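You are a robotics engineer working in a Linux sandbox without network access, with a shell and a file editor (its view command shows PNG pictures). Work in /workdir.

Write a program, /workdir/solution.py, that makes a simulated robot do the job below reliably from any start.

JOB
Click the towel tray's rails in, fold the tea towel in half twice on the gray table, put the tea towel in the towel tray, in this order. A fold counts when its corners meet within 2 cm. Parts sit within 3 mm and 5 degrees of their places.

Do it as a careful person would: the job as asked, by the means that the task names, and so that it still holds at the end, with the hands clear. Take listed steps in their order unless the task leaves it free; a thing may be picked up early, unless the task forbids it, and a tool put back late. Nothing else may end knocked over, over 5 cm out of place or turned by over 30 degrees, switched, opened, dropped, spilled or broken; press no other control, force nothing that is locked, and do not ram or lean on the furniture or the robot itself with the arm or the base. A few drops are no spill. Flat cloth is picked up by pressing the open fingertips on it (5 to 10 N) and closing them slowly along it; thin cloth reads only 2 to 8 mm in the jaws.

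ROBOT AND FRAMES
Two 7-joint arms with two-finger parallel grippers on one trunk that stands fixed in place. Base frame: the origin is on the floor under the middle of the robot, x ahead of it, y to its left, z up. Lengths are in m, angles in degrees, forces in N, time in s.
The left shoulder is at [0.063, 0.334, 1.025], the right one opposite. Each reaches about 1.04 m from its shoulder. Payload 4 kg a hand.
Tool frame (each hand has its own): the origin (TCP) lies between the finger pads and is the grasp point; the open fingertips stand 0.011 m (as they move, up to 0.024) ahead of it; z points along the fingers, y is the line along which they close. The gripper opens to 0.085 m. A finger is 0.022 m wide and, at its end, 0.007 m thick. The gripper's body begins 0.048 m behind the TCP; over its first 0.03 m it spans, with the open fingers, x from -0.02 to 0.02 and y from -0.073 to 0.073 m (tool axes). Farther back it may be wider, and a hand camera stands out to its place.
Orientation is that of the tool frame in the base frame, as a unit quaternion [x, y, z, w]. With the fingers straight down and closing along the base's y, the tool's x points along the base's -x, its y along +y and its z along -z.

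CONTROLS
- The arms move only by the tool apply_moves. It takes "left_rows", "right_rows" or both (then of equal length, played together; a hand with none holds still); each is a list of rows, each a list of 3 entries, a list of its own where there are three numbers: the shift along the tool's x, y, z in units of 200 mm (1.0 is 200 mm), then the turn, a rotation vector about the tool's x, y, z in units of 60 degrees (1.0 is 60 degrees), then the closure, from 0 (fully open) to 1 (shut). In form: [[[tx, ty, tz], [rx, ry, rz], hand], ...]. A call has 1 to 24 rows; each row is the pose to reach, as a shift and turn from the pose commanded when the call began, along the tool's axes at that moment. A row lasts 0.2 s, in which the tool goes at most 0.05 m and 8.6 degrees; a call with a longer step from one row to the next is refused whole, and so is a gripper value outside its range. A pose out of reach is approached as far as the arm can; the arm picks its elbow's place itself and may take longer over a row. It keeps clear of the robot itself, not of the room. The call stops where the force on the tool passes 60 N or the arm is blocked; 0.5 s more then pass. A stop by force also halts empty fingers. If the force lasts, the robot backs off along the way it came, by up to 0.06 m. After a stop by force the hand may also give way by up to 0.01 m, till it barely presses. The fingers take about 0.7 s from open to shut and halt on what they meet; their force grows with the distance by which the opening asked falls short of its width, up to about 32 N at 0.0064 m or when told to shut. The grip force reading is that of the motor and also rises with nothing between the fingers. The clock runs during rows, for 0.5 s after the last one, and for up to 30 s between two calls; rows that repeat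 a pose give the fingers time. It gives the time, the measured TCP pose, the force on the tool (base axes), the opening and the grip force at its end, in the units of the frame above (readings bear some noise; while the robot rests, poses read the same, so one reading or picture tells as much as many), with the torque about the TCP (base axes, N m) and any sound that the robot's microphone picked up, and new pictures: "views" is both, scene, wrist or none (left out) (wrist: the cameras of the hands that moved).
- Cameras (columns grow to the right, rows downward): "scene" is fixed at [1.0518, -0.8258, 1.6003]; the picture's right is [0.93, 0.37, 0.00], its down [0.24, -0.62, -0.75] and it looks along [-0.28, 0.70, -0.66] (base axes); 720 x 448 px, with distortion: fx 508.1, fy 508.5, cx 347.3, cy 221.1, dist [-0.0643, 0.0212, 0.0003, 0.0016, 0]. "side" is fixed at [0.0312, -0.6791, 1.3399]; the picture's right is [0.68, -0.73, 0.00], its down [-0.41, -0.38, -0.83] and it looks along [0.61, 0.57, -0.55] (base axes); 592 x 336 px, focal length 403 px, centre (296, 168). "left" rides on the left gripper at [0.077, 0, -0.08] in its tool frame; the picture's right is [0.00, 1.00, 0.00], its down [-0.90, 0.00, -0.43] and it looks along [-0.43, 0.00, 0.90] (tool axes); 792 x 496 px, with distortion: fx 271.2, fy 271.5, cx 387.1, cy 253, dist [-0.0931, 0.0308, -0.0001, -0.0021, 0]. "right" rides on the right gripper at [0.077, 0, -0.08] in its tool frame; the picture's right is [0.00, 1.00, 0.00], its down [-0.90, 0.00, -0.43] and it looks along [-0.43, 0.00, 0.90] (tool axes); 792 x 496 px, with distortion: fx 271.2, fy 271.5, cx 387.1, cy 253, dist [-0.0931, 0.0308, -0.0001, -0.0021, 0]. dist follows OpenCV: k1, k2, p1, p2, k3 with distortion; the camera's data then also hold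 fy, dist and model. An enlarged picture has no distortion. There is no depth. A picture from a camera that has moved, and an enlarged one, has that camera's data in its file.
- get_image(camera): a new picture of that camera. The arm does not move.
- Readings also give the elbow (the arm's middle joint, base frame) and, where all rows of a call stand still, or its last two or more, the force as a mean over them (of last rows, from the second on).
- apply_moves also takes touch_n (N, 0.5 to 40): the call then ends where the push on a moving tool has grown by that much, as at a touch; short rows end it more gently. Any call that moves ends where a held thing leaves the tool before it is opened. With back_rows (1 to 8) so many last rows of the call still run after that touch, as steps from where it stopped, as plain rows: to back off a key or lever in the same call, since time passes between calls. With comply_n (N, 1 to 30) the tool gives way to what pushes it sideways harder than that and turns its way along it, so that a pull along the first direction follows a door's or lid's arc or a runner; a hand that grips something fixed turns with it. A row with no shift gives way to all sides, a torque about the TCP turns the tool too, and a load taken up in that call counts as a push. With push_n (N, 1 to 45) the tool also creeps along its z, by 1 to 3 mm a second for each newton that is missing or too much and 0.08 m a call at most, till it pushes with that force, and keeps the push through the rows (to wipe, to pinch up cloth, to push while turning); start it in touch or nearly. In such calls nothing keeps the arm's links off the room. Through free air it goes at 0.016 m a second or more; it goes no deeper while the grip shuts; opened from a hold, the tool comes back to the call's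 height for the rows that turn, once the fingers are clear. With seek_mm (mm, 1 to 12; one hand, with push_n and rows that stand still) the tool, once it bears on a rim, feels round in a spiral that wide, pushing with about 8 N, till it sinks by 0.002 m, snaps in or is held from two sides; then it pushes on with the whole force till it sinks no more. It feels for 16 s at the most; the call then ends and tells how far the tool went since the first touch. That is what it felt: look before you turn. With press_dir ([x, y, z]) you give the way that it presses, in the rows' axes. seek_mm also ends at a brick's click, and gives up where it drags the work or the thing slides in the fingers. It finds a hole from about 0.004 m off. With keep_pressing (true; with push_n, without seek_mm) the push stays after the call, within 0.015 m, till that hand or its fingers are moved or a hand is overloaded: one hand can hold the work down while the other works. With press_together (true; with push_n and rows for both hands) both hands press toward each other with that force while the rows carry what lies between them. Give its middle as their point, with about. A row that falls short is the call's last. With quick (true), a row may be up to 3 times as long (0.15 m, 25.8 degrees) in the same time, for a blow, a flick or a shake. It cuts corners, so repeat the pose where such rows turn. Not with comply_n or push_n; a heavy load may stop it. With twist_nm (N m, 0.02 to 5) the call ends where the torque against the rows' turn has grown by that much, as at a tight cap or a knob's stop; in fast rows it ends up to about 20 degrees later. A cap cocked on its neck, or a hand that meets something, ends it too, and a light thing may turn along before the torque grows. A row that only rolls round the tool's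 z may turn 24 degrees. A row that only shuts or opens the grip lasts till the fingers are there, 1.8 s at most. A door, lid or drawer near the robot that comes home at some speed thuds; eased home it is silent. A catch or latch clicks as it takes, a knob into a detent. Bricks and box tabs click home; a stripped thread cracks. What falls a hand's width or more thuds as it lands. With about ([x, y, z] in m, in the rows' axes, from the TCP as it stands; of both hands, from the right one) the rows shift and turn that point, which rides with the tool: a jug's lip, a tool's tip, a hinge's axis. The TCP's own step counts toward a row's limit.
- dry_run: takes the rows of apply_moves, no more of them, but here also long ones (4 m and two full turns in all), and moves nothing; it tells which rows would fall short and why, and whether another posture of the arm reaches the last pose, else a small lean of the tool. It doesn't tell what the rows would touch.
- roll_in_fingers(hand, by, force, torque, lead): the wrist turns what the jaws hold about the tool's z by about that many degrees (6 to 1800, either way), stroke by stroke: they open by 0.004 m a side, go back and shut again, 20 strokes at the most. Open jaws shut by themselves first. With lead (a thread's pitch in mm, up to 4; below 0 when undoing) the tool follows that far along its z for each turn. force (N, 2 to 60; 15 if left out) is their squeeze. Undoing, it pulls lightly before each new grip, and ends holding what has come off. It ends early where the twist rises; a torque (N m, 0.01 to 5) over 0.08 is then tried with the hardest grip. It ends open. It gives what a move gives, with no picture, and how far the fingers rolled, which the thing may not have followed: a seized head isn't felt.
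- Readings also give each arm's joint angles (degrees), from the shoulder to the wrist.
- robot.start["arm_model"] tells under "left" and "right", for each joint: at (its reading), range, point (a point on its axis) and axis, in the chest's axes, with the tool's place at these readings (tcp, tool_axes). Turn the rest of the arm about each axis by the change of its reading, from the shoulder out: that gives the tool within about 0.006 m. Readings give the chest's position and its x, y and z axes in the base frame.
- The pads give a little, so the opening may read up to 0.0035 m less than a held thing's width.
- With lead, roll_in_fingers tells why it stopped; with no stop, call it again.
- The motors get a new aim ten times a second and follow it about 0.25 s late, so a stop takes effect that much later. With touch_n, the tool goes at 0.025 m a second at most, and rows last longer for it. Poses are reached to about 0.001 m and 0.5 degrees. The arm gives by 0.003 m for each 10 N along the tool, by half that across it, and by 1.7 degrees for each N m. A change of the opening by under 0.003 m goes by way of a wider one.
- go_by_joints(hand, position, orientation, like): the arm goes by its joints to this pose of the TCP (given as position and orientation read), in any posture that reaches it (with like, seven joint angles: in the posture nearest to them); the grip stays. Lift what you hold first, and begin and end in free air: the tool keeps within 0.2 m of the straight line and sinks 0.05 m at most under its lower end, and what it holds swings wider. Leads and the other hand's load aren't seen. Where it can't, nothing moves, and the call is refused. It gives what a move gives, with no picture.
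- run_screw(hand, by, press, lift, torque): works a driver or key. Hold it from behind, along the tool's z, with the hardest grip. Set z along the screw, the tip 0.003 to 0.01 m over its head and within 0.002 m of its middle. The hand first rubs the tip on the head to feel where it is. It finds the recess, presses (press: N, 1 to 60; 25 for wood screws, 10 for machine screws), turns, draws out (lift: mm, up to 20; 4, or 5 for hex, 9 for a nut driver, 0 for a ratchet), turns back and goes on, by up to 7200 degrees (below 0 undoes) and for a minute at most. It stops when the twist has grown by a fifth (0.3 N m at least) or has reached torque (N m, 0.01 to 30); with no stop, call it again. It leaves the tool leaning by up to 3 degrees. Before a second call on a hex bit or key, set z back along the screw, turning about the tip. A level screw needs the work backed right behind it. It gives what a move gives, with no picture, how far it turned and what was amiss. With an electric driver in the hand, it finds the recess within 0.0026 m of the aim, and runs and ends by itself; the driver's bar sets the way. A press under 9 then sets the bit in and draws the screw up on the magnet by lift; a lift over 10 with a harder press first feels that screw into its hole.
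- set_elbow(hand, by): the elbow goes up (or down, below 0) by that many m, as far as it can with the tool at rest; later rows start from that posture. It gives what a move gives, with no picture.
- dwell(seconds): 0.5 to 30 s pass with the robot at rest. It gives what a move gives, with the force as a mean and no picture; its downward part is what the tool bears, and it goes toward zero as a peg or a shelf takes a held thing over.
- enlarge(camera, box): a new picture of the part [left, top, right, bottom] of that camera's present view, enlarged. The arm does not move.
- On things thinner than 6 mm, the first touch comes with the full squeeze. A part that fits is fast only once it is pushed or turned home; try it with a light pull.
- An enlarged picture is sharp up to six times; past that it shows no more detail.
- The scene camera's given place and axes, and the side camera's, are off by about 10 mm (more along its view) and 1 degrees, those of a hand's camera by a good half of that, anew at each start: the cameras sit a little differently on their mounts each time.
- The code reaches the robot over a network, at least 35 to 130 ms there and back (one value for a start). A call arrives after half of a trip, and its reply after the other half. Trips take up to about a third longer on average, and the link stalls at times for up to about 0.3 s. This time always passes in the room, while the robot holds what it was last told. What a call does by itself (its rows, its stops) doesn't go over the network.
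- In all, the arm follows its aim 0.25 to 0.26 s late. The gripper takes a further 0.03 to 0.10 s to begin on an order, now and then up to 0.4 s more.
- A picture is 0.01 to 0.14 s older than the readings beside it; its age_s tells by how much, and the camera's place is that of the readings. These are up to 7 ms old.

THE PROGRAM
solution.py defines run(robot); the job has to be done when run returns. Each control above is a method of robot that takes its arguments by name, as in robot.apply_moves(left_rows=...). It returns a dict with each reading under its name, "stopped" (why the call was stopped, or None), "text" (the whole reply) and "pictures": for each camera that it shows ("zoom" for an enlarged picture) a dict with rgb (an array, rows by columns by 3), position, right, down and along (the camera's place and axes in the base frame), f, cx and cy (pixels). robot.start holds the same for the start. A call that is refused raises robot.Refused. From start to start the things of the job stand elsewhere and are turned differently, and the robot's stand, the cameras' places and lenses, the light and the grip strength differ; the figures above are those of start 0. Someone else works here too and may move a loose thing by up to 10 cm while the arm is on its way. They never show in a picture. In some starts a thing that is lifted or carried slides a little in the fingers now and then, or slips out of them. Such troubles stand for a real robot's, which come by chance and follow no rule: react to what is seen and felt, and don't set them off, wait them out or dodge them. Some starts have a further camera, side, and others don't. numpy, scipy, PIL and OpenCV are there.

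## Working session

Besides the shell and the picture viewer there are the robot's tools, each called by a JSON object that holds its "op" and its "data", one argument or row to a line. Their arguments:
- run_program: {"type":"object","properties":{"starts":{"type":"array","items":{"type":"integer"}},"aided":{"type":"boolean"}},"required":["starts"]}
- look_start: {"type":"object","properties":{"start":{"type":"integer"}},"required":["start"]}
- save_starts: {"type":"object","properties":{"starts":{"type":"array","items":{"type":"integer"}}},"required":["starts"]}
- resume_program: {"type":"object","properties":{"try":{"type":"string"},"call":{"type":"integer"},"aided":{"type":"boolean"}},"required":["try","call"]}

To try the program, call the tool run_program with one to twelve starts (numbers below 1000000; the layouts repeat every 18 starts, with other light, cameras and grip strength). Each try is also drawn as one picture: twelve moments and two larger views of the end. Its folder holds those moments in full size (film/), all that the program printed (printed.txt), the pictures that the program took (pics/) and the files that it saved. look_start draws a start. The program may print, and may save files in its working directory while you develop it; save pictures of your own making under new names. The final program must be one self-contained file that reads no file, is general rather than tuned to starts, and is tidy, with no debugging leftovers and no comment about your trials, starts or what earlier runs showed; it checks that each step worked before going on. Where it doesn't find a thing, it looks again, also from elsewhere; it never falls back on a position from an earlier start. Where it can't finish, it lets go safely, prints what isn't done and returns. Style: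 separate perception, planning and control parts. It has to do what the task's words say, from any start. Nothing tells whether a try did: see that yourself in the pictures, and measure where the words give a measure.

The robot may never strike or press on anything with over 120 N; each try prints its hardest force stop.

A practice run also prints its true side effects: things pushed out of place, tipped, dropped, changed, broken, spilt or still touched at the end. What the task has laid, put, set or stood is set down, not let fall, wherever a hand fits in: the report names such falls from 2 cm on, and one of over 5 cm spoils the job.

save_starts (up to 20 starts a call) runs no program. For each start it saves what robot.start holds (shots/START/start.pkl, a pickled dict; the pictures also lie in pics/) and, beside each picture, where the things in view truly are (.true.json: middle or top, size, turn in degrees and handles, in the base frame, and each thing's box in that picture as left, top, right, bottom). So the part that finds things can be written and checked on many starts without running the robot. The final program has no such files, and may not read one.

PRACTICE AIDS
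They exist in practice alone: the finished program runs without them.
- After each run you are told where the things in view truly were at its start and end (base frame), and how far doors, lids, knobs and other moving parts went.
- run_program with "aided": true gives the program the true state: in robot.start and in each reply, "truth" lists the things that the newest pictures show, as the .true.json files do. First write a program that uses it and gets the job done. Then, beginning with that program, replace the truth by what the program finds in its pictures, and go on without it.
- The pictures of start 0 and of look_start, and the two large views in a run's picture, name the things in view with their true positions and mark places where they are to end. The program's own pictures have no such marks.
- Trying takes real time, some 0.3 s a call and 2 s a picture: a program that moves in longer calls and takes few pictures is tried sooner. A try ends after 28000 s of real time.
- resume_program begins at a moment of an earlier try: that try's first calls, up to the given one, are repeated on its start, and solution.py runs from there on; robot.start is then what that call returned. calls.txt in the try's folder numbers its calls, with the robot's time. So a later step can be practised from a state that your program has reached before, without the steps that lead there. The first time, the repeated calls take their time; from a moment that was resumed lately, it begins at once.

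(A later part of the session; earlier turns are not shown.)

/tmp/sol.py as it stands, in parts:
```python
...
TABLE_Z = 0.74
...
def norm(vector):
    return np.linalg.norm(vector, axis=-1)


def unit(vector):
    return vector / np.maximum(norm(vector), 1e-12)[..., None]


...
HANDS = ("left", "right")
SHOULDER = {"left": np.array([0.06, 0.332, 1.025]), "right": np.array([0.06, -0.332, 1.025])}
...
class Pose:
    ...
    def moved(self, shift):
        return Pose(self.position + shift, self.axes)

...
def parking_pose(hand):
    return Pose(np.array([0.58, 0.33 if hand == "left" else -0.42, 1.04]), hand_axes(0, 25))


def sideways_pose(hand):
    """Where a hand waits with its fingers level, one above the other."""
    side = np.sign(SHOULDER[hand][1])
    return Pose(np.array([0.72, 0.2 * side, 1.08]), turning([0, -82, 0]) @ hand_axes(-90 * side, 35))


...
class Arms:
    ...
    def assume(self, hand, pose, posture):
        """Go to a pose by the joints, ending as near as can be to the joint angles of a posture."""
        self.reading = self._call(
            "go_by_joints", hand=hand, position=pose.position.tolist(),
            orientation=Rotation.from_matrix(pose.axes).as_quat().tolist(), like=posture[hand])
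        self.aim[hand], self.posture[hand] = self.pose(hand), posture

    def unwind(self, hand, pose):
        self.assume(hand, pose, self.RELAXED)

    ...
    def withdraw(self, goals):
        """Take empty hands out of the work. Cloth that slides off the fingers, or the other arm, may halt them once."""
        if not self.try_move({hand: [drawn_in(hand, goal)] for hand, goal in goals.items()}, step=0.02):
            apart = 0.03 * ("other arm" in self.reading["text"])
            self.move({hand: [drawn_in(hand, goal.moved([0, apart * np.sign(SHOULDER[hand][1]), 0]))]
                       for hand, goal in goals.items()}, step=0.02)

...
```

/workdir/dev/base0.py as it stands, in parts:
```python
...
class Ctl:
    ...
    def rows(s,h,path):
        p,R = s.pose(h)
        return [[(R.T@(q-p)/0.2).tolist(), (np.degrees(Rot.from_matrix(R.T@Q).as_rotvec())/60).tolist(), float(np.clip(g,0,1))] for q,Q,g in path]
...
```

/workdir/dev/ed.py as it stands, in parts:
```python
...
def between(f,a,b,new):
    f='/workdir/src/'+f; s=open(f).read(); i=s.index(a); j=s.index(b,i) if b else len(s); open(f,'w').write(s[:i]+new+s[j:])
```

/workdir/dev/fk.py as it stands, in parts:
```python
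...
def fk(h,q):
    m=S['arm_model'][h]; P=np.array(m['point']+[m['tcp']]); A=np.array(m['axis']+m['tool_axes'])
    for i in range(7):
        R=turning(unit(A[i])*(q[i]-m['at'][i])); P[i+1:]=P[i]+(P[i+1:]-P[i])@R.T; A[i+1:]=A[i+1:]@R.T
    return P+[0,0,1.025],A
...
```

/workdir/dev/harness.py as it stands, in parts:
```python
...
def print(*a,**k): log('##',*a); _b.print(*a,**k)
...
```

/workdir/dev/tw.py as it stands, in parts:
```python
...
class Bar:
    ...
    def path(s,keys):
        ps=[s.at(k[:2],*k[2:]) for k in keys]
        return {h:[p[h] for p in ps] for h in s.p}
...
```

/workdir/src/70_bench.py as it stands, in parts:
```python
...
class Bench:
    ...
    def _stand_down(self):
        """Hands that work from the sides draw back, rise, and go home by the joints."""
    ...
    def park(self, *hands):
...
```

```bash
cd /workdir && cat src/40_plan.py
```

```text
# ---------------------------------------------------------------------------------------------
# Planning
# ---------------------------------------------------------------------------------------------

HANDS = ("left", "right")
SHOULDER = {"left": np.array([0.06, 0.332, 1.025]), "right": np.array([0.06, -0.332, 1.025])}
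WRIST_REACH = (0.27, 0.722)
UPPER_ARM, FOREARM, WRIST_TO_TCP = 0.42, 0.315, 0.31
TIP = 0.024
FINGER_HALF_WIDTH = 0.011
FULL_OPENING = 0.085
CAMERA_IN_TOOL = np.array([0.077, 0.0, -0.08])


@dataclass(frozen=True)
class Pose:
    position: np.ndarray
    axes: np.ndarray

    def moved(self, shift):
        return Pose(self.position + shift, self.axes)

    def raised(self, height):
        return self.moved(height * UP)

    def turned(self, pivot, axis_yaw, angle):
        """The pose turned about a level axis through a point."""
        turn = turning(angle * np.append(heading(axis_yaw), 0))
        return Pose(pivot + turn @ (self.position - pivot), turn @ self.axes)

    def swung(self, xy, angle):
        """The pose turned about the upright axis through a place."""
        turn, pivot = turning(angle * UP), above(xy, 0)
        return Pose(pivot + turn @ (self.position - pivot), turn @ self.axes)

    def backed(self, distance):
        return self.moved(-distance * self.axes[:, 2])

    def point(self, local):
        return self.position + np.asarray(local) @ self.axes.T

    def turn_to(self, other):
        """The rotation vector, in this pose's axes, that leads to the other pose."""
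        return Rotation.from_matrix(self.axes.T @ other.axes).as_rotvec(degrees=True)

    def toward(self, other, share):
        return Pose(self.position + share * (other.position - self.position),
                    self.axes @ turning(share * self.turn_to(other)))


def turning(rotation_vector):
    return Rotation.from_rotvec(rotation_vector, degrees=True).as_matrix()


def hand_axes(yaw, lean=0.0, toward=None):
    """Fingers down with the camera on the side `yaw`, then leaned so that they point to the side `toward`."""
    toward = yaw if toward is None else toward
    return turning(lean * np.append(heading(toward - 90), 0)) @ turning(yaw * UP) @ np.diag([1.0, -1.0, -1.0])


def within_reach(hand, pose, spare=0.0):
    stretch = norm(pose.point([0, 0, -WRIST_TO_TCP]) - SHOULDER[hand])
    return WRIST_REACH[0] <= stretch <= WRIST_REACH[1] - spare


def camera_over(xy, height, axes):
    """The pose that holds the hand's camera at this height over a place."""
    return Pose(above(xy, height) - axes @ CAMERA_IN_TOOL, axes)


def hand_hull(pose, opening):
    """Points on the outside of the knuckles, the camera and the wrist."""
    knuckle = 0.062 + 0.13 * opening
    return pose.point([[x, side * y, z] for side in (-1, 1) for x, y, z in (
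        (0.02, knuckle, -0.048), (-0.02, knuckle, -0.048), (0.1, 0.03, -0.075), (0.06, 0.03, -0.06),
        (-0.06, 0.03, -0.11), (0.08, 0.05, -0.16), (-0.05, 0.05, -0.16), (0.05, 0.06, -0.33), (-0.05, 0.06, -0.33))])


def elbow_circle(hand, pose):
    """The middle and radius of the circle on which the elbow can lie, and its upward and outward directions."""
    arm = pose.point([0, 0, -WRIST_TO_TCP]) - SHOULDER[hand]
    line, stretch = unit(arm), norm(arm)
    ahead = min((UPPER_ARM ** 2 - FOREARM ** 2 + stretch ** 2) / (2 * stretch), UPPER_ARM)
    upward = unit(UP - line[2] * line)
    outward = np.cross(upward, line) * np.sign(SHOULDER[hand][1])
    return SHOULDER[hand] + ahead * line, np.sqrt(UPPER_ARM ** 2 - ahead ** 2), np.array([upward, outward])


def elbow_at(hand, pose, swing=0.0):
    middle, radius, directions = elbow_circle(hand, pose)
    return middle + radius * heading(swing) @ directions


def elbow_swing(hand, pose, elbow):
    """How far the elbow has swung from straight up: outward above zero, inward below."""
    middle, _, directions = elbow_circle(hand, pose)
    return angle_of(directions @ (elbow - middle))


def arm_spheres(hand, pose):
    """Centres and radii of spheres that hold the hand and the arm, with the elbow up."""
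    parts = np.array([(0, 0, 0.005, 0.02), (0, 0.04, -0.05, 0.03), (0, -0.04, -0.05, 0.03), (0.075, 0, -0.08, 0.035),
                      (-0.01, 0, -0.11, 0.055), (0.015, 0, -0.17, 0.065), (0, 0, -0.24, 0.05), (0, 0, -0.31, 0.055)])
    wrist, elbow = pose.point([0, 0, -WRIST_TO_TCP]), elbow_at(hand, pose)
    links = np.vstack([np.linspace(wrist, elbow, 6), np.linspace(elbow, SHOULDER[hand], 6)])
    return np.vstack([pose.point(parts[:, :3]), links]), np.append(parts[:, 3], np.full(len(links), 0.06))


def clearance(poses):
    """The room between the two arms."""
    (left, left_radii), (right, right_radii) = (arm_spheres(hand, poses[hand]) for hand in HANDS)
    return (norm(left[:, None] - right) - left_radii[:, None] - right_radii).min()


def usable(hand, pose, table, opening=0.0, spare=0.0):
    """Whether the arm reaches this pose without winding up its wrist or meeting the wall."""
    twist = wrap(angle_of(pose.axes[:, 1]) + 90 - angle_of(pose.position - SHOULDER[hand]))
    return within_reach(hand, pose, spare) and abs(twist) < 135 and hand_hull(pose, opening)[:, 1].max() < table.wall


def viewing_pose(hand, xy, height, table=None, yaw=0.0):
    """A pose whose camera looks down on a place, from as nearly above it as the arm and the wall allow."""
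    outward = angle_of(xy - SHOULDER[hand][:2])
    for shortfall in np.arange(0, 0.4, 0.01):
        axes = turning(min(200 * shortfall, 15) * np.append(heading(outward - 90), 0)) @ hand_axes(yaw, 18)
        pose = camera_over(xy - shortfall * heading(outward), height, axes)
        if table is not None:
            pose = pose.moved([0, min(0, table.wall - 0.02 - hand_hull(pose, FULL_OPENING)[:, 1].max()), 0])
        if within_reach(hand, pose, 0.01):
            break
    return pose


def parking_pose(hand):
    return Pose(np.array([0.58, 0.33 if hand == "left" else -0.42, 1.04]), hand_axes(0, 25))


def sideways_pose(hand):
    """Where a hand waits with its fingers level, one above the other."""
    side = np.sign(SHOULDER[hand][1])
    return Pose(np.array([0.72, 0.2 * side, 1.08]), turning([0, -82, 0]) @ hand_axes(-90 * side, 35))


@dataclass(frozen=True)
class RailGrip:
    """How a hand holds a rail: where along it, leaning along it, and rolled away from the wall at the pick."""
    hand: str
    yaw: float
    shift: float
    lean: float
    roll: float
    opening: float

    def pose(self, rail):
        height = 0.038 if stands(rail) else 0.025 + 0.004 * abs(np.sin(np.radians(self.lean)))
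        return Pose(above(rail.at(self.shift), rail.foot + height), hand_axes(rail.yaw, self.lean))

    def pick_pose(self, rail):
        pose = self.pose(replace(rail, yaw=self.yaw))
        return pose.turned(above(rail.xy, rail.foot), self.yaw, self.roll).turned(rail.centre, rail.yaw - 90, rail.slope)

    def poses_at(self, place, table):
        """The usable poses that put the rail at this place, either way round, least twisted first."""
        yaws = sorted((wrap(place.yaw), wrap(place.yaw + 180)), key=lambda yaw: abs(yaw - wrap(self.yaw)))
        poses = [self.pose(replace(place, yaw=yaw)) for yaw in yaws]
        return [pose for pose in poses if usable(self.hand, pose, table, self.opening)
                and within_reach(self.hand, pose.raised(0.05))]


def rail_grips(hand, rail, neighbours, table, shifts=(0, -0.02, 0.02, -0.04, 0.04, -0.07, 0.07)):
    """The ways for this hand to take a rail, plainest first."""
    grips = []
    for flip, shift, lean, roll, play in itertools.product(
            (0, 180), shifts, (0, 10, -10, 20, 30, 40), (0, 20, -20), (0.011, 0.007, 0.004)):
        if roll and (play < 0.01 or not stands(rail)):
            continue
        grip = RailGrip(hand, wrap(rail.yaw + flip), shift, lean, roll, 2 * (rail.half[1] + (0.014 if roll else play)))
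        pose = grip.pick_pose(rail)
        fingers = pose.point([[x, side * (grip.opening / 2 + y), z] for x in (-0.012, 0.012) for side in (-1, 1)
                              for y in (0, 0.008) for z in (0, TIP)])
        room = min([other.distance(fingers).min() for other in neighbours if other.top > rail.foot + 0.005] + [0.006])
        if room > 0 and usable(hand, pose, table, grip.opening) and within_reach(hand, pose.raised(0.05)):
            cost = abs(lean) / 10 + 60 * abs(shift) + abs(roll) / 4 + abs(grip.yaw) / 150 - 150 * play - 600 * room
            grips.append((cost, grip))
    return [grip for _, grip in sorted(grips, key=lambda entry: entry[0])]


def resting_places(length, occupied, table, near):
    """Free places where a rail can stand within the right hand's plain reach, roomiest first."""
    room = ndimage.distance_transform_edt(~occupied) * MAP.cell
    places = []
    for x, y, yaw in itertools.product(np.arange(0.05, 0.26, 0.015), np.arange(-0.26, 0.13, 0.02), range(-90, 90, 15)):
        place = rail_at([table.front + x, y], yaw, length)
        line = np.array([place.at(along) for along in np.linspace(-0.5, 0.5, 9) * length])
        free = min(room[MAP.index(line)].min(), room[MAP.index(place.xy)] - 0.015,
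                   line[:, 0].min() - table.front + 0.005, 0.06)
        if free > 0.015 and within_reach("right", Pose(above(place.xy, 0.09), hand_axes(0)), 0.005):
            places.append((0.03 * norm(place.xy - near) - free, place))
    return [place for _, place in sorted(places, key=lambda entry: entry[0])]


def handover(grip, rail, heights, table):
    """How a rail that is held flat passes to the other hand, which then has it on edge.

    Both hands lean 45 degrees toward each other. Gives the rail's place, the taker's grip and both poses.
    """
    def height_under(xy):
        return heights[Box(xy, 0, np.array([rail.half[0] + 0.02, 0.12]), 0, 0).distance(MAP.xy) < 0].max()

    xy = min((np.array([table.front + x, y]) for x in (0.08, 0.12) for y in np.arange(-0.12, 0.13, 0.03)),
             key=lambda xy: height_under(xy) + 0.1 * abs(xy[1]) - 0.1 * xy[0])
    level = height_under(xy) + 0.035
    knuckles = grip.shift - 0.07 * np.sin(np.radians(grip.lean))
    shift = min((shift for shift in np.arange(-0.08, 0.085, 0.005)
                 if min(abs(shift - grip.shift), abs(shift - knuckles)) > 0.052), key=lambda shift: abs(shift - 0.001))
    taker = RailGrip(other_hand(grip.hand), 0.0, shift, 0.0, 0.0, 0.045)
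    flat = rail_at(xy, 0.0, rail.length, level - RAIL_THICKNESS / 2, standing=False)
    upright = rail_at(xy, 0.0, rail.length, level - RAIL_HEIGHT / 2)
    return upright, taker, {each.hand: each.pose(held).turned(held.centre, 0, -45 * np.sign(SHOULDER[each.hand][1]))
                            for each, held in ((grip, flat), (taker, upright))}


def edge_turned_up(grip):
    """The side of a rail, taken flat with this grip, that is on top after the handover."""
    return heading(grip.yaw - 90 * np.sign(SHOULDER[grip.hand][1]))


def roomier_side(rail, heights, table):
    """The direction across a standing rail in which it can best be laid flat."""
    def crowding(side):
        line = np.array([rail.at(along, 0.045 * side) for along in np.linspace(-1, 1, 15) * rail.half[0]])
        return heights[MAP.index(line)].mean() + max(0, table.front + 0.05 - line[:, 0].mean())

    return min((-1, 1), key=crowding) * rail.axes[1]


def freeing_shift(rail, neighbours, table):
    """The shift that takes a hemmed-in rail farthest from its neighbours and the table's edges."""
    def room(shift):
        line = np.array([rail.at(along) for along in np.linspace(-1, 1, 15) * rail.half[0]]) + shift
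        gaps = np.min([other.distance(line) for other in neighbours], axis=0)
        x, y = rail.xy + shift
        return (min(gaps[5:10].max(), x - table.front, table.back - 0.1 - x, table.left - 0.05 - y, y - table.right)
                + 3 * min(0, gaps.min() - rail.half[1]))

    return max((0.05 * heading(angle) for angle in range(0, 360, 20)), key=room)


def carrying_lift(start, goal, length, heights):
    """How far a rail must be lifted to pass over all that stands between two poses."""
    passed = np.zeros(heights.shape, bool)
    for share in np.linspace(0, 1, 40):
        pose = start.toward(goal, share)
        along = heading(angle_of(pose.axes[:, 1]) + 90)
        passed[MAP.index(pose.position[:2] + np.outer(np.linspace(-0.7, 0.7, 30) * length, along))] = True
    return heights[ndimage.maximum_filter(passed, 15)].max() + 0.02


def drawn_in(hand, pose):
    """The pose, shifted toward the shoulder as far as is needed to reach it."""
    arm = pose.point([0, 0, -WRIST_TO_TCP]) - SHOULDER[hand]
    return pose.moved(-np.append(unit(arm[:2]), 0) * 1.05 * max(0, norm(arm) - WRIST_REACH[1]))


def swing(hand, start, goal):
    """Poses from start to goal that turn the wrist through its middle range and stay within reach."""
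    yaws = [wrap(angle_of(pose.axes[:, 1]) + 90) for pose in (start, goal)]
    level = [Pose(pose.position, pose.axes @ turning(yaw * UP)) for pose, yaw in zip((start, goal), yaws)]
    poses = []
    for share in (0.25, 0.5, 0.75):
        pose = level[0].toward(level[1], share)
        poses.append(drawn_in(hand, Pose(pose.position, pose.axes @ turning(-np.interp(share, [0, 1], yaws) * UP))))
    return [start, *poses, goal]


def other_hand(hand):
    return HANDS[1 - HANDS.index(hand)]


def shift_into_reach(seat):
    """How the tray must slide for the right hand to come straight down on this seat."""
    for pull in np.arange(0, 0.25, 0.01):
        if within_reach("right", Pose(above(seat.xy - [pull, 0], 0.1), hand_axes(0)), 0.006 if pull else 0.001):
            break
    return np.array([-pull, 0.0])
```

```bash
cd /workdir && python dev/fk.py R 080_start9 | tail -18; cat dev/harness.py dev/tw.py dev/t_all.py dev/t_spread.py mk mkt
```

```text
080 82 [ 0.53 -0.09  0.81] [46,41,34,101,-45,39,-30] elb [ 0.26 -0.13  1.34] wr [ 0.49 -0.14  1.12] 21
080 84 [ 0.58 -0.42  1.04] [17,16,39,97,-24,47,31] elb [ 0.18 -0.3   1.43] wr [ 0.45 -0.42  1.32] 12
080 89 [ 0.72 -0.2   1.08] [-7,33,0,111,50,-58,59] elb [ 0.29 -0.36  1.38] wr [ 0.47 -0.38  1.12] 0
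080 90 [ 0.46 -0.15  0.88] [-17,66,3,136,79,-93,104] elb [ 0.43 -0.45  1.2 ] wr [ 0.31 -0.42  0.9 ] 1
080 91 [ 0.48 -0.15  0.76] [-16,84,2,122,77,-94,108] elb [ 0.46 -0.45  1.07] wr [ 0.33 -0.42  0.79] 0
080 92 [ 0.47 -0.15  0.74] [-17,87,2,119,78,-94,109] elb [ 0.46 -0.46  1.05] wr [ 0.33 -0.42  0.76] 0
080 94 [ 0.47 -0.15  0.99] [-3,31,13,110,115,-80,-36] elb [ 0.28 -0.35  1.38] wr [ 0.47 -0.42  1.14] 6
080 95 [ 0.52 -0.15  0.99] [-1,36,14,99,114,-83,-41] elb [ 0.31 -0.34  1.36] wr [ 0.52 -0.41  1.15] 7
080 98 [ 0.74 -0.14  0.78] [-2,80,12,40,107,-84,-58] elb [ 0.47 -0.35  1.1 ] wr [ 0.74 -0.4   0.94] 10
080 99 [ 0.74 -0.14  0.78] [-2,80,12,40,107,-84,-58] elb [ 0.47 -0.35  1.1 ] wr [ 0.74 -0.4   0.94] 10
080 100 [ 0.79 -0.13  0.78] [-3,84,11,31,105,-81,-54] elb [ 0.48 -0.36  1.07] wr [ 0.76 -0.4   0.94] 8
080 101 [ 0.78 -0.17  0.8 ] [-6,82,12,32,106,-84,-54] elb [ 0.47 -0.38  1.08] wr [ 0.76 -0.44  0.96] 9
080 102 [ 0.78 -0.17  0.88] [-5,75,13,33,106,-87,-59] elb [ 0.46 -0.37  1.13] wr [ 0.76 -0.43  1.04] 10
080 103 [ 0.76 -0.18  0.96] [-3,51,11,75,97,-65,-18] elb [ 0.39 -0.35  1.29] wr [ 0.64 -0.42  1.11] 7
080 104 [ 0.75 -0.2   0.96] [-5,50,11,76,98,-66,-18] elb [ 0.38 -0.36  1.29] wr [ 0.63 -0.44  1.11] 7
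080 105 [ 0.75 -0.21  0.97] [-5,49,11,76,99,-67,-18] elb [ 0.38 -0.36  1.3 ] wr [ 0.63 -0.44  1.12] 7
080 106 [ 0.74 -0.22  0.98] [-7,48,11,77,99,-69,-18] elb [ 0.37 -0.37  1.31] wr [ 0.62 -0.46  1.13] 7
080 107 [ 0.74 -0.23  0.98] [-7,47,11,77,100,-70,-18] elb [ 0.37 -0.37  1.31] wr [ 0.61 -0.46  1.14] 7

import time as _time, json as _json, builtins as _b
_LOG=open('log.txt','w',buffering=1); _T0=_time.time()
np.set_printoptions(precision=4,suppress=True,linewidth=200)
def log(*a): _b.print(*a,file=_LOG)
def print(*a,**k): log('##',*a); _b.print(*a,**k)
class Spy:
    def __init__(s,r): s._r=r; s.start=r.start; s.Refused=r.Refused; s.n=0; s.truth=r.start.get('truth'); s.npic=0
    def __getattr__(s,name):
        def call(**kw):
            try: rep=getattr(s._r,name)(**kw)
            except s._r.Refused as e: s.n+=1; log(s.n,name,'REFUSED',e); raise
            s.n+=1
            if name in('get_image','enlarge'):
                import pickle
                p=dict(next(iter(rep['pictures'].values()))); p['cam']=kw['camera']; p['truth']=rep.get('truth')
                p['rgb']=cv2.imencode('.jpg',p['rgb'][:,:,::-1],[1,97,cv2.IMWRITE_JPEG_SAMPLING_FACTOR,cv2.IMWRITE_JPEG_SAMPLING_FACTOR_444])[1]
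                p['mount']=_ARMS[0].mount_error.get(kw['camera'],np.zeros(6)) if _ARMS else np.zeros(6)
                if _ARMS and kw['camera'] in HANDS: p['gap']=_ARMS[0].gap(kw['camera']); q=_ARMS[0].pose(kw['camera']); p['tool']=(q.position,q.axes)
                pickle.dump(p,open(f"p{s.n:03d}_{kw['camera']}.pkl",'wb'))
                t=''
                if rep.get('truth'):
                    s.truth=rep['truth']
                    for x in s.truth:
                        if x['name']=='tea towel': t=f"towel {x['own_corners']} open {x['lies_open']} top {x['top_z']} "+str({k:v for k,v in x.items() if k not in ('name','centre','corners','own_corners','lies_open','top_z')} or '')
                if t==getattr(s,'_t',None): t=''
                else: s._t=t
                log(s.n,name,kw['camera'],t)
            elif 'time' in rep:
                hs=[h for h in HANDS if h+'_rows' in kw or kw.get('hand')==h]
                o={k:v for k,v in kw.items() if not k.endswith('rows') and k not in('press_dir','position','orientation','like','hand')}
                ex=[l[:150] for l in rep['text'].split('\n') if not l.startswith(('left_','right_','chest','time','left joints','right joints','stops so'))]
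                log(s.n,f"t={rep['time']:.0f}/{_time.time()-_T0:.0f}",o or '',' | '.join(f"{h[0].upper()} {rep[h+'_position']} F{rep[h+'_force']} g{rep[h+'_finger_gap']} J{[int(j) for j in rep[h+'_joint angles']]}".replace(', ',',') for h in hs),ex or '')
            return rep
        if name.startswith('_'): raise AttributeError(name)
        return call
_ARMS=[]
_ai=Arms.__init__
def _ai2(s,r): _ai(s,r); _ARMS[:]=[s]
Arms.__init__=_ai2
_bs=Bench.survey
def _bs2(s):
    _bs(s); import pickle
    pickle.dump((s.arms.mount_error,(s.table.front,s.table.left),(s.tray.xy,s.tray.yaw)),open('state.pkl','wb'))
    f=lambda r:f"({r.xy[0]:.3f},{r.xy[1]:.3f},{r.yaw:.0f},{r.length})"
    log('SURVEY',s.table,'tray',s.tray.xy,round(s.tray.yaw,1),s.filled_seats,'stand',*map(f,s.rails),'stray',*map(f,s.strays))
Bench.survey=_bs2
_TF=[]
_tf=TowelFolding.__init__
def _tf2(s,b): _tf(s,b); _TF[:]=[s]
TowelFolding.__init__=_tf2
def FOLDS(): return {'_fold_lengthwise':0,'_turn_strip':1,'_fold_across':1}.get(getattr(_TF[0].step,'__name__',''),2)
_bite=TowelHandling.take_corners
def _bite2(s,sheet):
    try: return _bite(s,sheet)
    finally: s.arms.look('left'); log('JAWS',[s.arms.gap(h) for h in HANDS])
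TowelHandling.take_corners=_bite2
def setup(robot,state):
    import pickle
    robot=Spy(robot); a=Arms(robot); b=Bench(a)
    m,t,tr=pickle.loads(bytes.fromhex(state))
    a.mount_error=m; b.table=Table(*t); b.tray=tray_at(*tr)
    return robot,a,b
def corners(robot):
    return np.array([x for x in robot.truth if x['name']=='tea towel'][0]['own_corners'])
def tip_len(opening): return 0.024-0.013*(opening/FULL_OPENING)**2.3
def tip_pose(xy,h,axes,opening=0.0):
    low=-np.clip(axes[2,0]*8,-1,1)*0.011
    return Pose(above(xy,h)-axes@[low,0,tip_len(opening)],axes)
def lean_axes(hand,xys,yaw=None,h=0.06,least=0):
    out=angle_of(np.mean(xys,axis=0)-SHOULDER[hand][:2]); yaw=out if yaw is None else yaw
    for lean in range(least,56,2):
        ax=hand_axes(yaw,lean)
        if all(within_reach(hand,tip_pose(xy,z,ax),0.005) for xy in xys for z in (0,h)): break
    return ax
def top(b,y=0.08,x=0.64,h=0.36):
    b.travel({'right':parking_pose('right'),'left':viewing_pose('left',np.array([x,y]),h)},opening=FULL_OPENING,rest=3)
    return b.arms.look('left')
def push(a,tracks,n):
    h=next(iter(tracks))
    return a.play(tracks,push_n=n,press_dir=(-UP@a.aim[h].axes).tolist())
def drag2(b,moves,n=4,step=0.012,opening=0.0):
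    a=b.arms; yaw={h:angle_of(np.mean(m,axis=0)-SHOULDER[h][:2]) for h,m in moves.items()}
    for lean in range(0,56,2):
        ax={h:hand_axes(yaw[h],lean) for h in moves}
        if all(within_reach(h,tip_pose(xy,z,ax[h]),0.005) for h,m in moves.items() for xy in m for z in (0,0.06)): break
    log('lean',lean)
    b.travel({h:tip_pose(m[0],0.05,ax[h]) for h,m in moves.items()},opening=opening)
    a.move({h:[tip_pose(m[0],0.008,ax[h])] for h,m in moves.items()},step=0.012)
    cnt=int(min(19,max(norm(m[1]-m[0]) for m in moves.values())/step+1))
    push(a,{h:[(a.aim[h].moved(np.append(m[1]-m[0],0)*s),opening) for s in [0]*5+list(np.arange(1,cnt+1)/cnt)] for h,m in moves.items()},n)
    a.move({h:[a.aim[h].raised(0.04)] for h in moves})
def hold(b,h,xy,n=8,least=0):
    a=b.arms; ax=lean_axes(h,[xy],least=least)
    b.travel({h:tip_pose(xy,0.05,ax)},opening=0.0)
    a.move({h:[tip_pose(xy,0.008,ax)]},step=0.012)
    a.press(h,n,rows=6,keep_pressing=True)
def rise(a,*hs,d=0.05): a.move({h:[a.aim[h].raised(d)] for h in hs},step=0.02)
def ins(c,i,d=0.018): return c[i]+d*unit(c.mean(0)-c[i])
def zoom(robot,cam,xyz,half=0.12):
    v=View(robot.start['pictures'][cam]) if cam in robot.start.get('pictures',{}) and cam not in HANDS else None
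    if v is None:
        if cam not in _CAMS: _CAMS[cam]=View(next(iter(robot._r.get_image(camera=cam)['pictures'].values()))); robot.n+=1
        v=_CAMS[cam]
    p,_=v.project(np.array(xyz,float)); r=v.matrix[0,0]*half/norm(np.array(xyz)-v.origin); H,W=v.hue.shape
    robot.enlarge(camera=cam,box=[int(max(0,p[0]-r)),int(max(0,p[1]-r*.7)),int(min(W,p[0]+r)),int(min(H,p[1]+r*.7))])
_CAMS={}
def pinch(b,spec,n=6,rows=8):
    # spec: hand -> (xy, axes, opening)
    a=b.arms
    for h,(xy,ax,op) in spec.items(): a.opening[h]=op
    b.travel({h:tip_pose(xy,0.05,ax,op) for h,(xy,ax,op) in spec.items()})
    a.move({h:[tip_pose(xy,0.01,ax,op)] for h,(xy,ax,op) in spec.items()},step=0.012,rest=1)
    for h,(xy,ax,op) in spec.items():
        push(a,{h:[(a.aim[h],w) for w in [op]*6+list(np.linspace(op,0,rows+1)[1:])+[0,0]]},n)
def arc(p,q,ax0,ax1,peak,end=0.008,n=12):
    out=[]
    for s in np.linspace(0,1,n+1)[1:]:
        t=(1-np.cos(np.pi*s))/2*0.5+0.5*s
        ax=Pose(np.zeros(3),ax0).toward(Pose(np.zeros(3),ax1),t).axes
        out.append(tip_pose(p+(q-p)*t,peak*np.sin(np.pi*s)+end*s,ax))
    return out
def pinch(b,spec,n=6,rows=8):
    # spec: hand -> (xy, axes, opening, final xy)
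    a=b.arms
    for h,(xy,ax,op,e) in spec.items(): a.opening[h]=op
    b.travel({h:tip_pose(xy,0.05,ax,op) for h,(xy,ax,op,e) in spec.items()})
    a.move({h:[tip_pose(xy,0.012,ax,op)] for h,(xy,ax,op,e) in spec.items()},step=0.012,rest=1)
    for h,(xy,ax,op,e) in spec.items():
        push(a,{h:[(a.aim[h].moved(np.append(e-xy,0)*(1-w/op)),w) for w in [op]*6+list(np.linspace(op,0,rows+1)[1:])+[0,0]]},n)
def tent(p,q,y0,y1,l0,l1,end=0.006,n=12,bulge=0.15,slack=0.0):
    out=[]; R=norm(q-p)/2
    for s in np.linspace(0,1,n+1)[1:]:
        z=(R-slack)*((1-bulge)*(1-abs(2*s-1))+bulge*np.sqrt(1-(2*s-1)**2))
        t=np.clip((s-0.1)/0.8,0,1)
        out.append(tip_pose(p+(q-p)*s,z+end*s,hand_axes(y0+(y1-y0)*t,l0+(l1-l0)*t)))
    return out
def release(a,outs,op=0.03,wipe=0.04):
    a.play({h:[(a.aim[h].moved(np.append(u,0)*w/2),w) for w in np.linspace(0,op,6)[1:]]+[(a.aim[h].moved(np.append(u,0)*(op/2+w)),op) for w in np.linspace(0,wipe,7)] for h,u in outs.items()})
    rise(a,*outs)
def lay_(P,axs,L,u,run=0.05,end=0.006,n=10):
    # P: hand->xy of the hang point; bottom edge touches, then hands go along u
    out={}
    for h in P:
        pts=[(0,L+0.012),(run*0.5,L-0.008),(run,L-0.025)]+[(run+(L-0.025-end)*s,(L-0.025)*(1-s)+end*s) for s in np.linspace(0,1,n+1)[1:]]
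        out[h]=[tip_pose(P[h]+u*d,z,axs[h]) for d,z in pts]
    return out
def push(a,tracks,n):
    return a.play(tracks,push_n=n,press_dir=unit(sum(-UP@a.aim[h].axes for h in tracks)).tolist())
def pinch2(b,P,ax,op,n=6,rows=8):
    a=b.arms
    b.travel({h:tip_pose(P[h],0.05,ax[h],op) for h in P},opening=op)
    a.move({h:[tip_pose(P[h],0.01,ax[h],op)] for h in P},step=0.012,rest=1)
    push(a,{h:[(a.aim[h],w) for w in [op]*6+list(np.linspace(op,0,rows+1)[1:])+[0,0]] for h in P},n)
class Bar:
    """two hands as one rigid thing: frame at mid tips, yaw = direction from right to left hand"""
    def __init__(s,a,hands=HANDS,yaw=None):
        tips={h:a.aim[h].point([0,0,TIP]) for h in hands}; s.mid=np.mean(list(tips.values()),axis=0); s.mid[2]=TABLE_Z+0.003
        s.yaw=angle_of(tips['left']-tips['right']) if yaw is None else yaw; s.p=dict((h,a.aim[h]) for h in hands)
    def at(s,xy,z,yaw,roll=0):
        R=turning(roll*np.append(heading(yaw),0))@turning((yaw-s.yaw)*UP)
        return {h:Pose(above(xy,z)+R@(p.position-s.mid),R@p.axes) for h,p in s.p.items()}
    def path(s,keys):
        ps=[s.at(k[:2],*k[2:]) for k in keys]
        return {h:[p[h] for p in ps] for h in s.p}
def dense(keys,n=4):
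    keys=np.array(keys,float); return [a+(b-a)*s for a,b in zip(keys,keys[1:]) for s in np.linspace(0,1,n+1)[1:]]
def edge_axes(h,roll,lam):
    s=1 if h=='left' else -1
    return turning(np.array([0,-roll,0.]))@hand_axes(-90*s,lam)
def edge_pose(h,p,roll,lam):
    ax=edge_axes(h,roll,lam); return Pose(np.array(p)-ax@[0,0,0.013],ax)
def bar_path(keys,half,lam):
    return {h:[edge_pose(h,[k[0],k[1]+s*half,TABLE_Z+k[2]],k[3],lam) for k in keys] for h,s in (('left',1),('right',-1))}
def pinch1(t,h,xy,ax,op=0.045):
    a=t.arms
    t._come_down({h:(xy,ax)},op)
    a.press_along({h:[(a.aim[h],w) for w in [op]*5+list(np.linspace(op,0,10))+[0,0]]},6)
def shape(robot,tag,cam='scene',at=None,half=0.2):
    if at is None: robot.get_image(camera=cam)
    else: zoom(robot,cam,at,half)
    c=corners(robot); _b.print(tag,'max',int(1000*max(norm(p-q) for p in c for q in c)),'0-1',np.round((c[0]-c[1])*1000).astype(int),'2-1',np.round((c[2]-c[1])*1000).astype(int),'3-0',np.round((c[3]-c[0])*1000).astype(int),'gaps',[_ARMS[0].gap(h) for h in HANDS])
_run=run
def run(robot): _run(Spy(robot))
def run(robot):
    robot,arms,bench=setup(robot,STATE); bench.filled_seats={0,1,2,3}; t=TowelFolding(bench); t.ATTEMPTS=1
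    try: t.run()
    except Trouble as e: print(e)
#!/bin/bash
# mk < test code : sources + logging harness + test code
cd /workdir; cat src/*.py dev/harness.py - > solution.py; python -c "import solution"
#!/bin/bash
# mkt RUNDIR < test code : towel test with the state of that run
cd /workdir; (cat dev/tw.py; python -c "print('STATE=%r'%open('runs/$1/state.pkl','rb').read().hex())"; cat) | ./mk
```

```bash
cd /workdir && cat > /tmp/sd.py <<'E'
import sys; sys.path.insert(0,'/workdir/dev')
from fk import *
np.set_printoptions(precision=2,suppress=True,linewidth=200)
def sim(h,q0,q1):
    P0,_=fk(h,q0);P1,_=fk(h,q1); rows=[]
    for s in np.linspace(0,1,9):
        P,A=fk(h,np.array(q0)*(1-s)+np.array(q1)*s)
        u=unit(P1[7]-P0[7]); d=P[7]-P0[7]; t=np.clip(d@u,0,norm(P1[7]-P0[7]))
        rows.append(np.r_[P[7],norm(d-t*u),P[3],P[5]])
    r=np.array(rows); print(h,q0,'->',q1); print('  tcp y',r[:,1],' x',r[:,0].max().round(2),'zmin',r[:,2].min().round(2),'dev',r[:,3].max().round(2),'elb y max',r[:,5].max().round(2),'wr y',r[:,8].min().round(2),r[:,8].max().round(2))
PL=[19,13,24,98,-9,44,9]; SL=[-6,33,0,111,51,-59,58]; PR=[-12,16,0,97,-7,45,-8]
for q in ([-3,74,-17,37,133,-68,-67],[-11,40,-32,99,121,-46,-59],[10,68,-8,136,46,-98,106]):
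    sim('left',q,PL); sim('left',q,SL)
sim('left',SL,PL)
for q in ([-5,75,13,33,106,-87,-59],[-1,36,14,99,114,-83,-41],[-17,66,3,136,79,-93,104]):
    sim('right',q,PR); sim('right',q,SL)
sim('right',SL,PR)
E
python /tmp/sd.py
```

```text
left [-3, 74, -17, 37, 133, -68, -67] -> [19, 13, 24, 98, -9, 44, 9]
  tcp y [0.05 0.02 0.04 0.1  0.18 0.27 0.34 0.36 0.33]  x 0.93 zmin 0.88 dev 0.29 elb y max 0.36 wr y 0.26 0.33
left [-3, 74, -17, 37, 133, -68, -67] -> [-6, 33, 0, 111, 51, -59, 58]
  tcp y [0.05 0.03 0.03 0.03 0.04 0.07 0.1  0.14 0.19]  x 0.79 zmin 0.88 dev 0.09 elb y max 0.36 wr y 0.31 0.37
left [-11, 40, -32, 99, 121, -46, -59] -> [19, 13, 24, 98, -9, 44, 9]
  tcp y [-0.02  0.01  0.07  0.15  0.23  0.3   0.35  0.36  0.33]  x 0.75 zmin 0.99 dev 0.19 elb y max 0.39 wr y 0.25 0.33
left [-11, 40, -32, 99, 121, -46, -59] -> [-6, 33, 0, 111, 51, -59, 58]
  tcp y [-0.02 -0.01  0.    0.02  0.04  0.07  0.1   0.14  0.19]  x 0.72 zmin 0.99 dev 0.03 elb y max 0.39 wr y 0.25 0.37
left [10, 68, -8, 136, 46, -98, 106] -> [19, 13, 24, 98, -9, 44, 9]
  tcp y [-0.01  0.01  0.07  0.14  0.21  0.27  0.32  0.34  0.33]  x 0.68 zmin 0.81 dev 0.19 elb y max 0.3 wr y 0.25 0.33
left [10, 68, -8, 136, 46, -98, 106] -> [-6, 33, 0, 111, 51, -59, 58]
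  tcp y [-0.01 -0.    0.01  0.03  0.05  0.08  0.11  0.15  0.19]  x 0.72 zmin 0.88 dev 0.04 elb y max 0.36 wr y 0.25 0.37
left [-6, 33, 0, 111, 51, -59, 58] -> [19, 13, 24, 98, -9, 44, 9]
  tcp y [0.19 0.24 0.29 0.33 0.36 0.38 0.38 0.37 0.33]  x 0.76 zmin 1.05 dev 0.14 elb y max 0.36 wr y 0.33 0.37
right [-5, 75, 13, 33, 106, -87, -59] -> [-12, 16, 0, 97, -7, 45, -8]
  tcp y [-0.16 -0.18 -0.25 -0.34 -0.44 -0.5  -0.52 -0.49 -0.41]  x 0.97 zmin 0.89 dev 0.37 elb y max -0.36 wr y -0.45 -0.41
right [-5, 75, 13, 33, 106, -87, -59] -> [-6, 33, 0, 111, 51, -59, 58]
  tcp y [-0.16 -0.15 -0.15 -0.15 -0.15 -0.16 -0.17 -0.18 -0.19]  x 0.8 zmin 0.89 dev 0.07 elb y max -0.36 wr y -0.43 -0.37
right [-1, 36, 14, 99, 114, -83, -41] -> [-12, 16, 0, 97, -7, 45, -8]
  tcp y [-0.14 -0.17 -0.23 -0.32 -0.41 -0.47 -0.5  -0.48 -0.41]  x 0.78 zmin 0.99 dev 0.23 elb y max -0.34 wr y -0.42 -0.41
right [-1, 36, 14, 99, 114, -83, -41] -> [-6, 33, 0, 111, 51, -59, 58]
  tcp y [-0.14 -0.13 -0.12 -0.12 -0.13 -0.14 -0.15 -0.17 -0.19]  x 0.72 zmin 0.99 dev 0.05 elb y max -0.34 wr y -0.41 -0.37
right [-17, 66, 3, 136, 79, -93, 104] -> [-12, 16, 0, 97, -7, 45, -8]
  tcp y [-0.15 -0.19 -0.26 -0.35 -0.42 -0.47 -0.49 -0.47 -0.41]  x 0.66 zmin 0.79 dev 0.2 elb y max -0.36 wr y -0.44 -0.41
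right [-17, 66, 3, 136, 79, -93, 104] -> [-6, 33, 0, 111, 51, -59, 58]
  tcp y [-0.15 -0.15 -0.16 -0.17 -0.17 -0.18 -0.18 -0.19 -0.19]  x 0.72 zmin 0.88 dev 0.06 elb y max -0.36 wr y -0.42 -0.37
right [-6, 33, 0, 111, 51, -59, 58] -> [-12, 16, 0, 97, -7, 45, -8]
  tcp y [-0.19 -0.26 -0.32 -0.38 -0.42 -0.45 -0.45 -0.44 -0.41]  x 0.76 zmin 1.02 dev 0.14 elb y max -0.36 wr y -0.41 -0.37
```

```bash
cd /workdir && PYTHONPATH=dev python3 - <<'E'
from ed import *
between('70_bench.py','    def _stand_down(self):','    def park(self, *hands):','''    def _stand_down(self):
        """Hands that work from the sides rise apart and go home by the joints, which keeps the elbows in."""
        arms = self.arms
        poses = {hand: arms.aim[hand] for hand in HANDS if arms.posture[hand] is arms.SIDEWAYS}
        if poses:
            arms.withdraw({hand: pose.moved([0, 0.02 * np.sign(SHOULDER[hand][1]), max(0, TABLE_Z + 0.14 - pose.position[2])])
                           for hand, pose in poses.items()})
        for hand in poses:
            arms.assume(hand, sideways_pose(hand), arms.SIDEWAYS)
            arms.unwind(hand, parking_pose(hand))

''')
E
cat dev/ed.py; sed -n 38,56p src/70_bench.py; cat dev/r_e7.py; ls runs | tail -5; cat runs/080_start9/calls.txt | tail -30 | cut -c1-100
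```

```text
def sub(f,a,b):
    f='/workdir/src/'+f; s=open(f).read(); assert s.count(a)==1,(f,a,s.count(a)); open(f,'w').write(s.replace(a,b))
def between(f,a,b,new):
    f='/workdir/src/'+f; s=open(f).read(); i=s.index(a); j=s.index(b,i) if b else len(s); open(f,'w').write(s[:i]+new+s[j:])
            self.park(*(HANDS if len(goals) > 1 else [other_hand(*goals)]))
            paths, _ = self._routes(goals)
        self.arms.move(paths, step=0.045, opening=opening, rest=rest)

    def _stand_down(self):
        """Hands that work from the sides rise apart and go home by the joints, which keeps the elbows in."""
        arms = self.arms
        poses = {hand: arms.aim[hand] for hand in HANDS if arms.posture[hand] is arms.SIDEWAYS}
        if poses:
            arms.withdraw({hand: pose.moved([0, 0.02 * np.sign(SHOULDER[hand][1]), max(0, TABLE_Z + 0.14 - pose.position[2])])
                           for hand, pose in poses.items()})
        for hand in poses:
            arms.assume(hand, sideways_pose(hand), arms.SIDEWAYS)
            arms.unwind(hand, parking_pose(hand))

    def park(self, *hands):
        self._stand_down()
        goals = {hand: parking_pose(hand) for hand in hands
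                 if norm(self.arms.aim[hand].position - parking_pose(hand).position) > 0.02}
def run(robot):
    robot,arms,bench=setup(robot,STATE); bench.filled_seats={0,1,2,3}
    t=TowelFolding(bench); t.ATTEMPTS=1; t.step=t._turn_strip; t.run(); bench.clear_hands()
078_start48
078_start52
078_start53
079_start9
080_start9
366 780.1 s apply_moves
367 781.5 s apply_moves
368 786.9 s apply_moves
369 790.6 s apply_moves
370 791.8 s apply_moves
371 792.7 s set_elbow
372 796.7 s apply_moves
373 796.9 s get_image
374 800.5 s apply_moves
375 802.5 s go_by_joints
376 808.5 s go_by_joints
377 814.8 s go_by_joints
378 817.7 s apply_moves
379 822.8 s apply_moves
380 825.0 s apply_moves
381 825.1 s get_image
382 830.6 s apply_moves
383 832.6 s apply_moves
384 832.8 s get_image
385 833.0 s get_image
386 838.7 s apply_moves
387 841.7 s apply_moves
388 843.1 s apply_moves
389 844.4 s apply_moves
390 845.8 s apply_moves
391 847.5 s apply_moves
392 848.6 s apply_moves
393 849.8 s apply_moves
394 850.9 s apply_moves
395 852.0 s apply_moves
```

```bash
cd /workdir && (cat dev/t_all.py; echo; echo "TowelFolding.ATTEMPTS=2") | ./mk; cat tws trs lg
```

```text
#!/usr/bin/env python
import sys,re,ast,numpy as np
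for r in sys.argv[1:]:
    L=open(f'/workdir/runs/{r}/log.txt').read().split('\n'); c=None; out=[]; n=0; pulls=[]; last=''
    for l in L:
        m=re.search(r'towel (\[\[.*\]\]) open (\S+)',l)
        if m: c=np.array(ast.literal_eval(m[1])); op=m[2]
        if 'get_image' in l: k=l.split()[0]
        if l.startswith('pull'): pulls.append(re.sub(r'[^0-9]','',l[4:])+('s' if 'sweep' in l else '')+('!' if 'False' in l else ''))
        if l.startswith(('JAWS','far')): out.append('\n     '+l.replace(' ','')+('' if c is None else ' true '+str(np.round(c*1000).astype(int).tolist()).replace(' ','')))
        if l.startswith('match'): out.append('m%.2f'%float(l.split()[-1]))
        if l.startswith('## Towel'): out.append('\n  '+l)
        if l.startswith('sheet'):
            f=int(l.split()[1]); sp=re.search(r'\]\] (\[.*)',l)[1]
            if c is None: t=''
            elif f==0: t='open '+op
            elif f==1: D=np.linalg.norm(c[:,None]-c,axis=2)+np.eye(4); t='gap %d'%(1000*D.min(1).max())
            else: t='gap %d '%(1000*np.linalg.norm(c[:,None]-c,axis=2).max())+str(np.round((c-c[1])*1000).astype(int).tolist()).replace(' ','')
            s=f'\n  p{k} f{f} {sp} {t}'
            if f==0: last=s
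            else:
                if last: out.append('\n  '+' '.join(pulls)+last); last=''; pulls=[]
                out.append(s)
    print(r,*out,' '.join(pulls),last)
#!/usr/bin/env python
import sys,re,ast,numpy as np
for r in sys.argv[1:]:
    print(r,end='')
    for l in open(f'/workdir/runs/{r}/log.txt'):
        m=re.search(r'towel (\[\[.*\]\]) open (\S+)',l)
        if m: C=np.array(ast.literal_eval(m[1]))
        if l.startswith('TR'):
            tag=l.split()[1]; c=np.array(ast.literal_eval(re.search(r'\[\[.*\]\]',l)[0])); g=float(l.split()[-1])*1000
            if tag in('down','pinch','up50'): print(('\n  ' if tag=='down' else ''),f'{tag[0]}:g{g:.1f} x{c[[0,3],0].mean():.0f},{c[[1,2],0].mean():.0f} d{c[:,1].sum()/2:.0f} s{(c[[0,3],1].mean()-c[[1,2],1].mean())/2:.0f}',end=' |')
            else: print(f'\n     {tag}',str((c-c[1]).tolist()).replace(' ',''),c[1],end='')
        if l.startswith('sheet 2'): print('\n     gap %d'%(1000*np.linalg.norm(C[:,None]-C,axis=2).max()),str(np.round((C-C[1])[:,:2]*1000).astype(int).tolist()).replace(' ',''),end='')
    print()
#!/bin/bash
sed 's/ J\[[^]]*\]//g; s/, /,/g' /workdir/runs/$1/log.txt | cut -c1-${3:-210} | grep "${2:-.}"
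```

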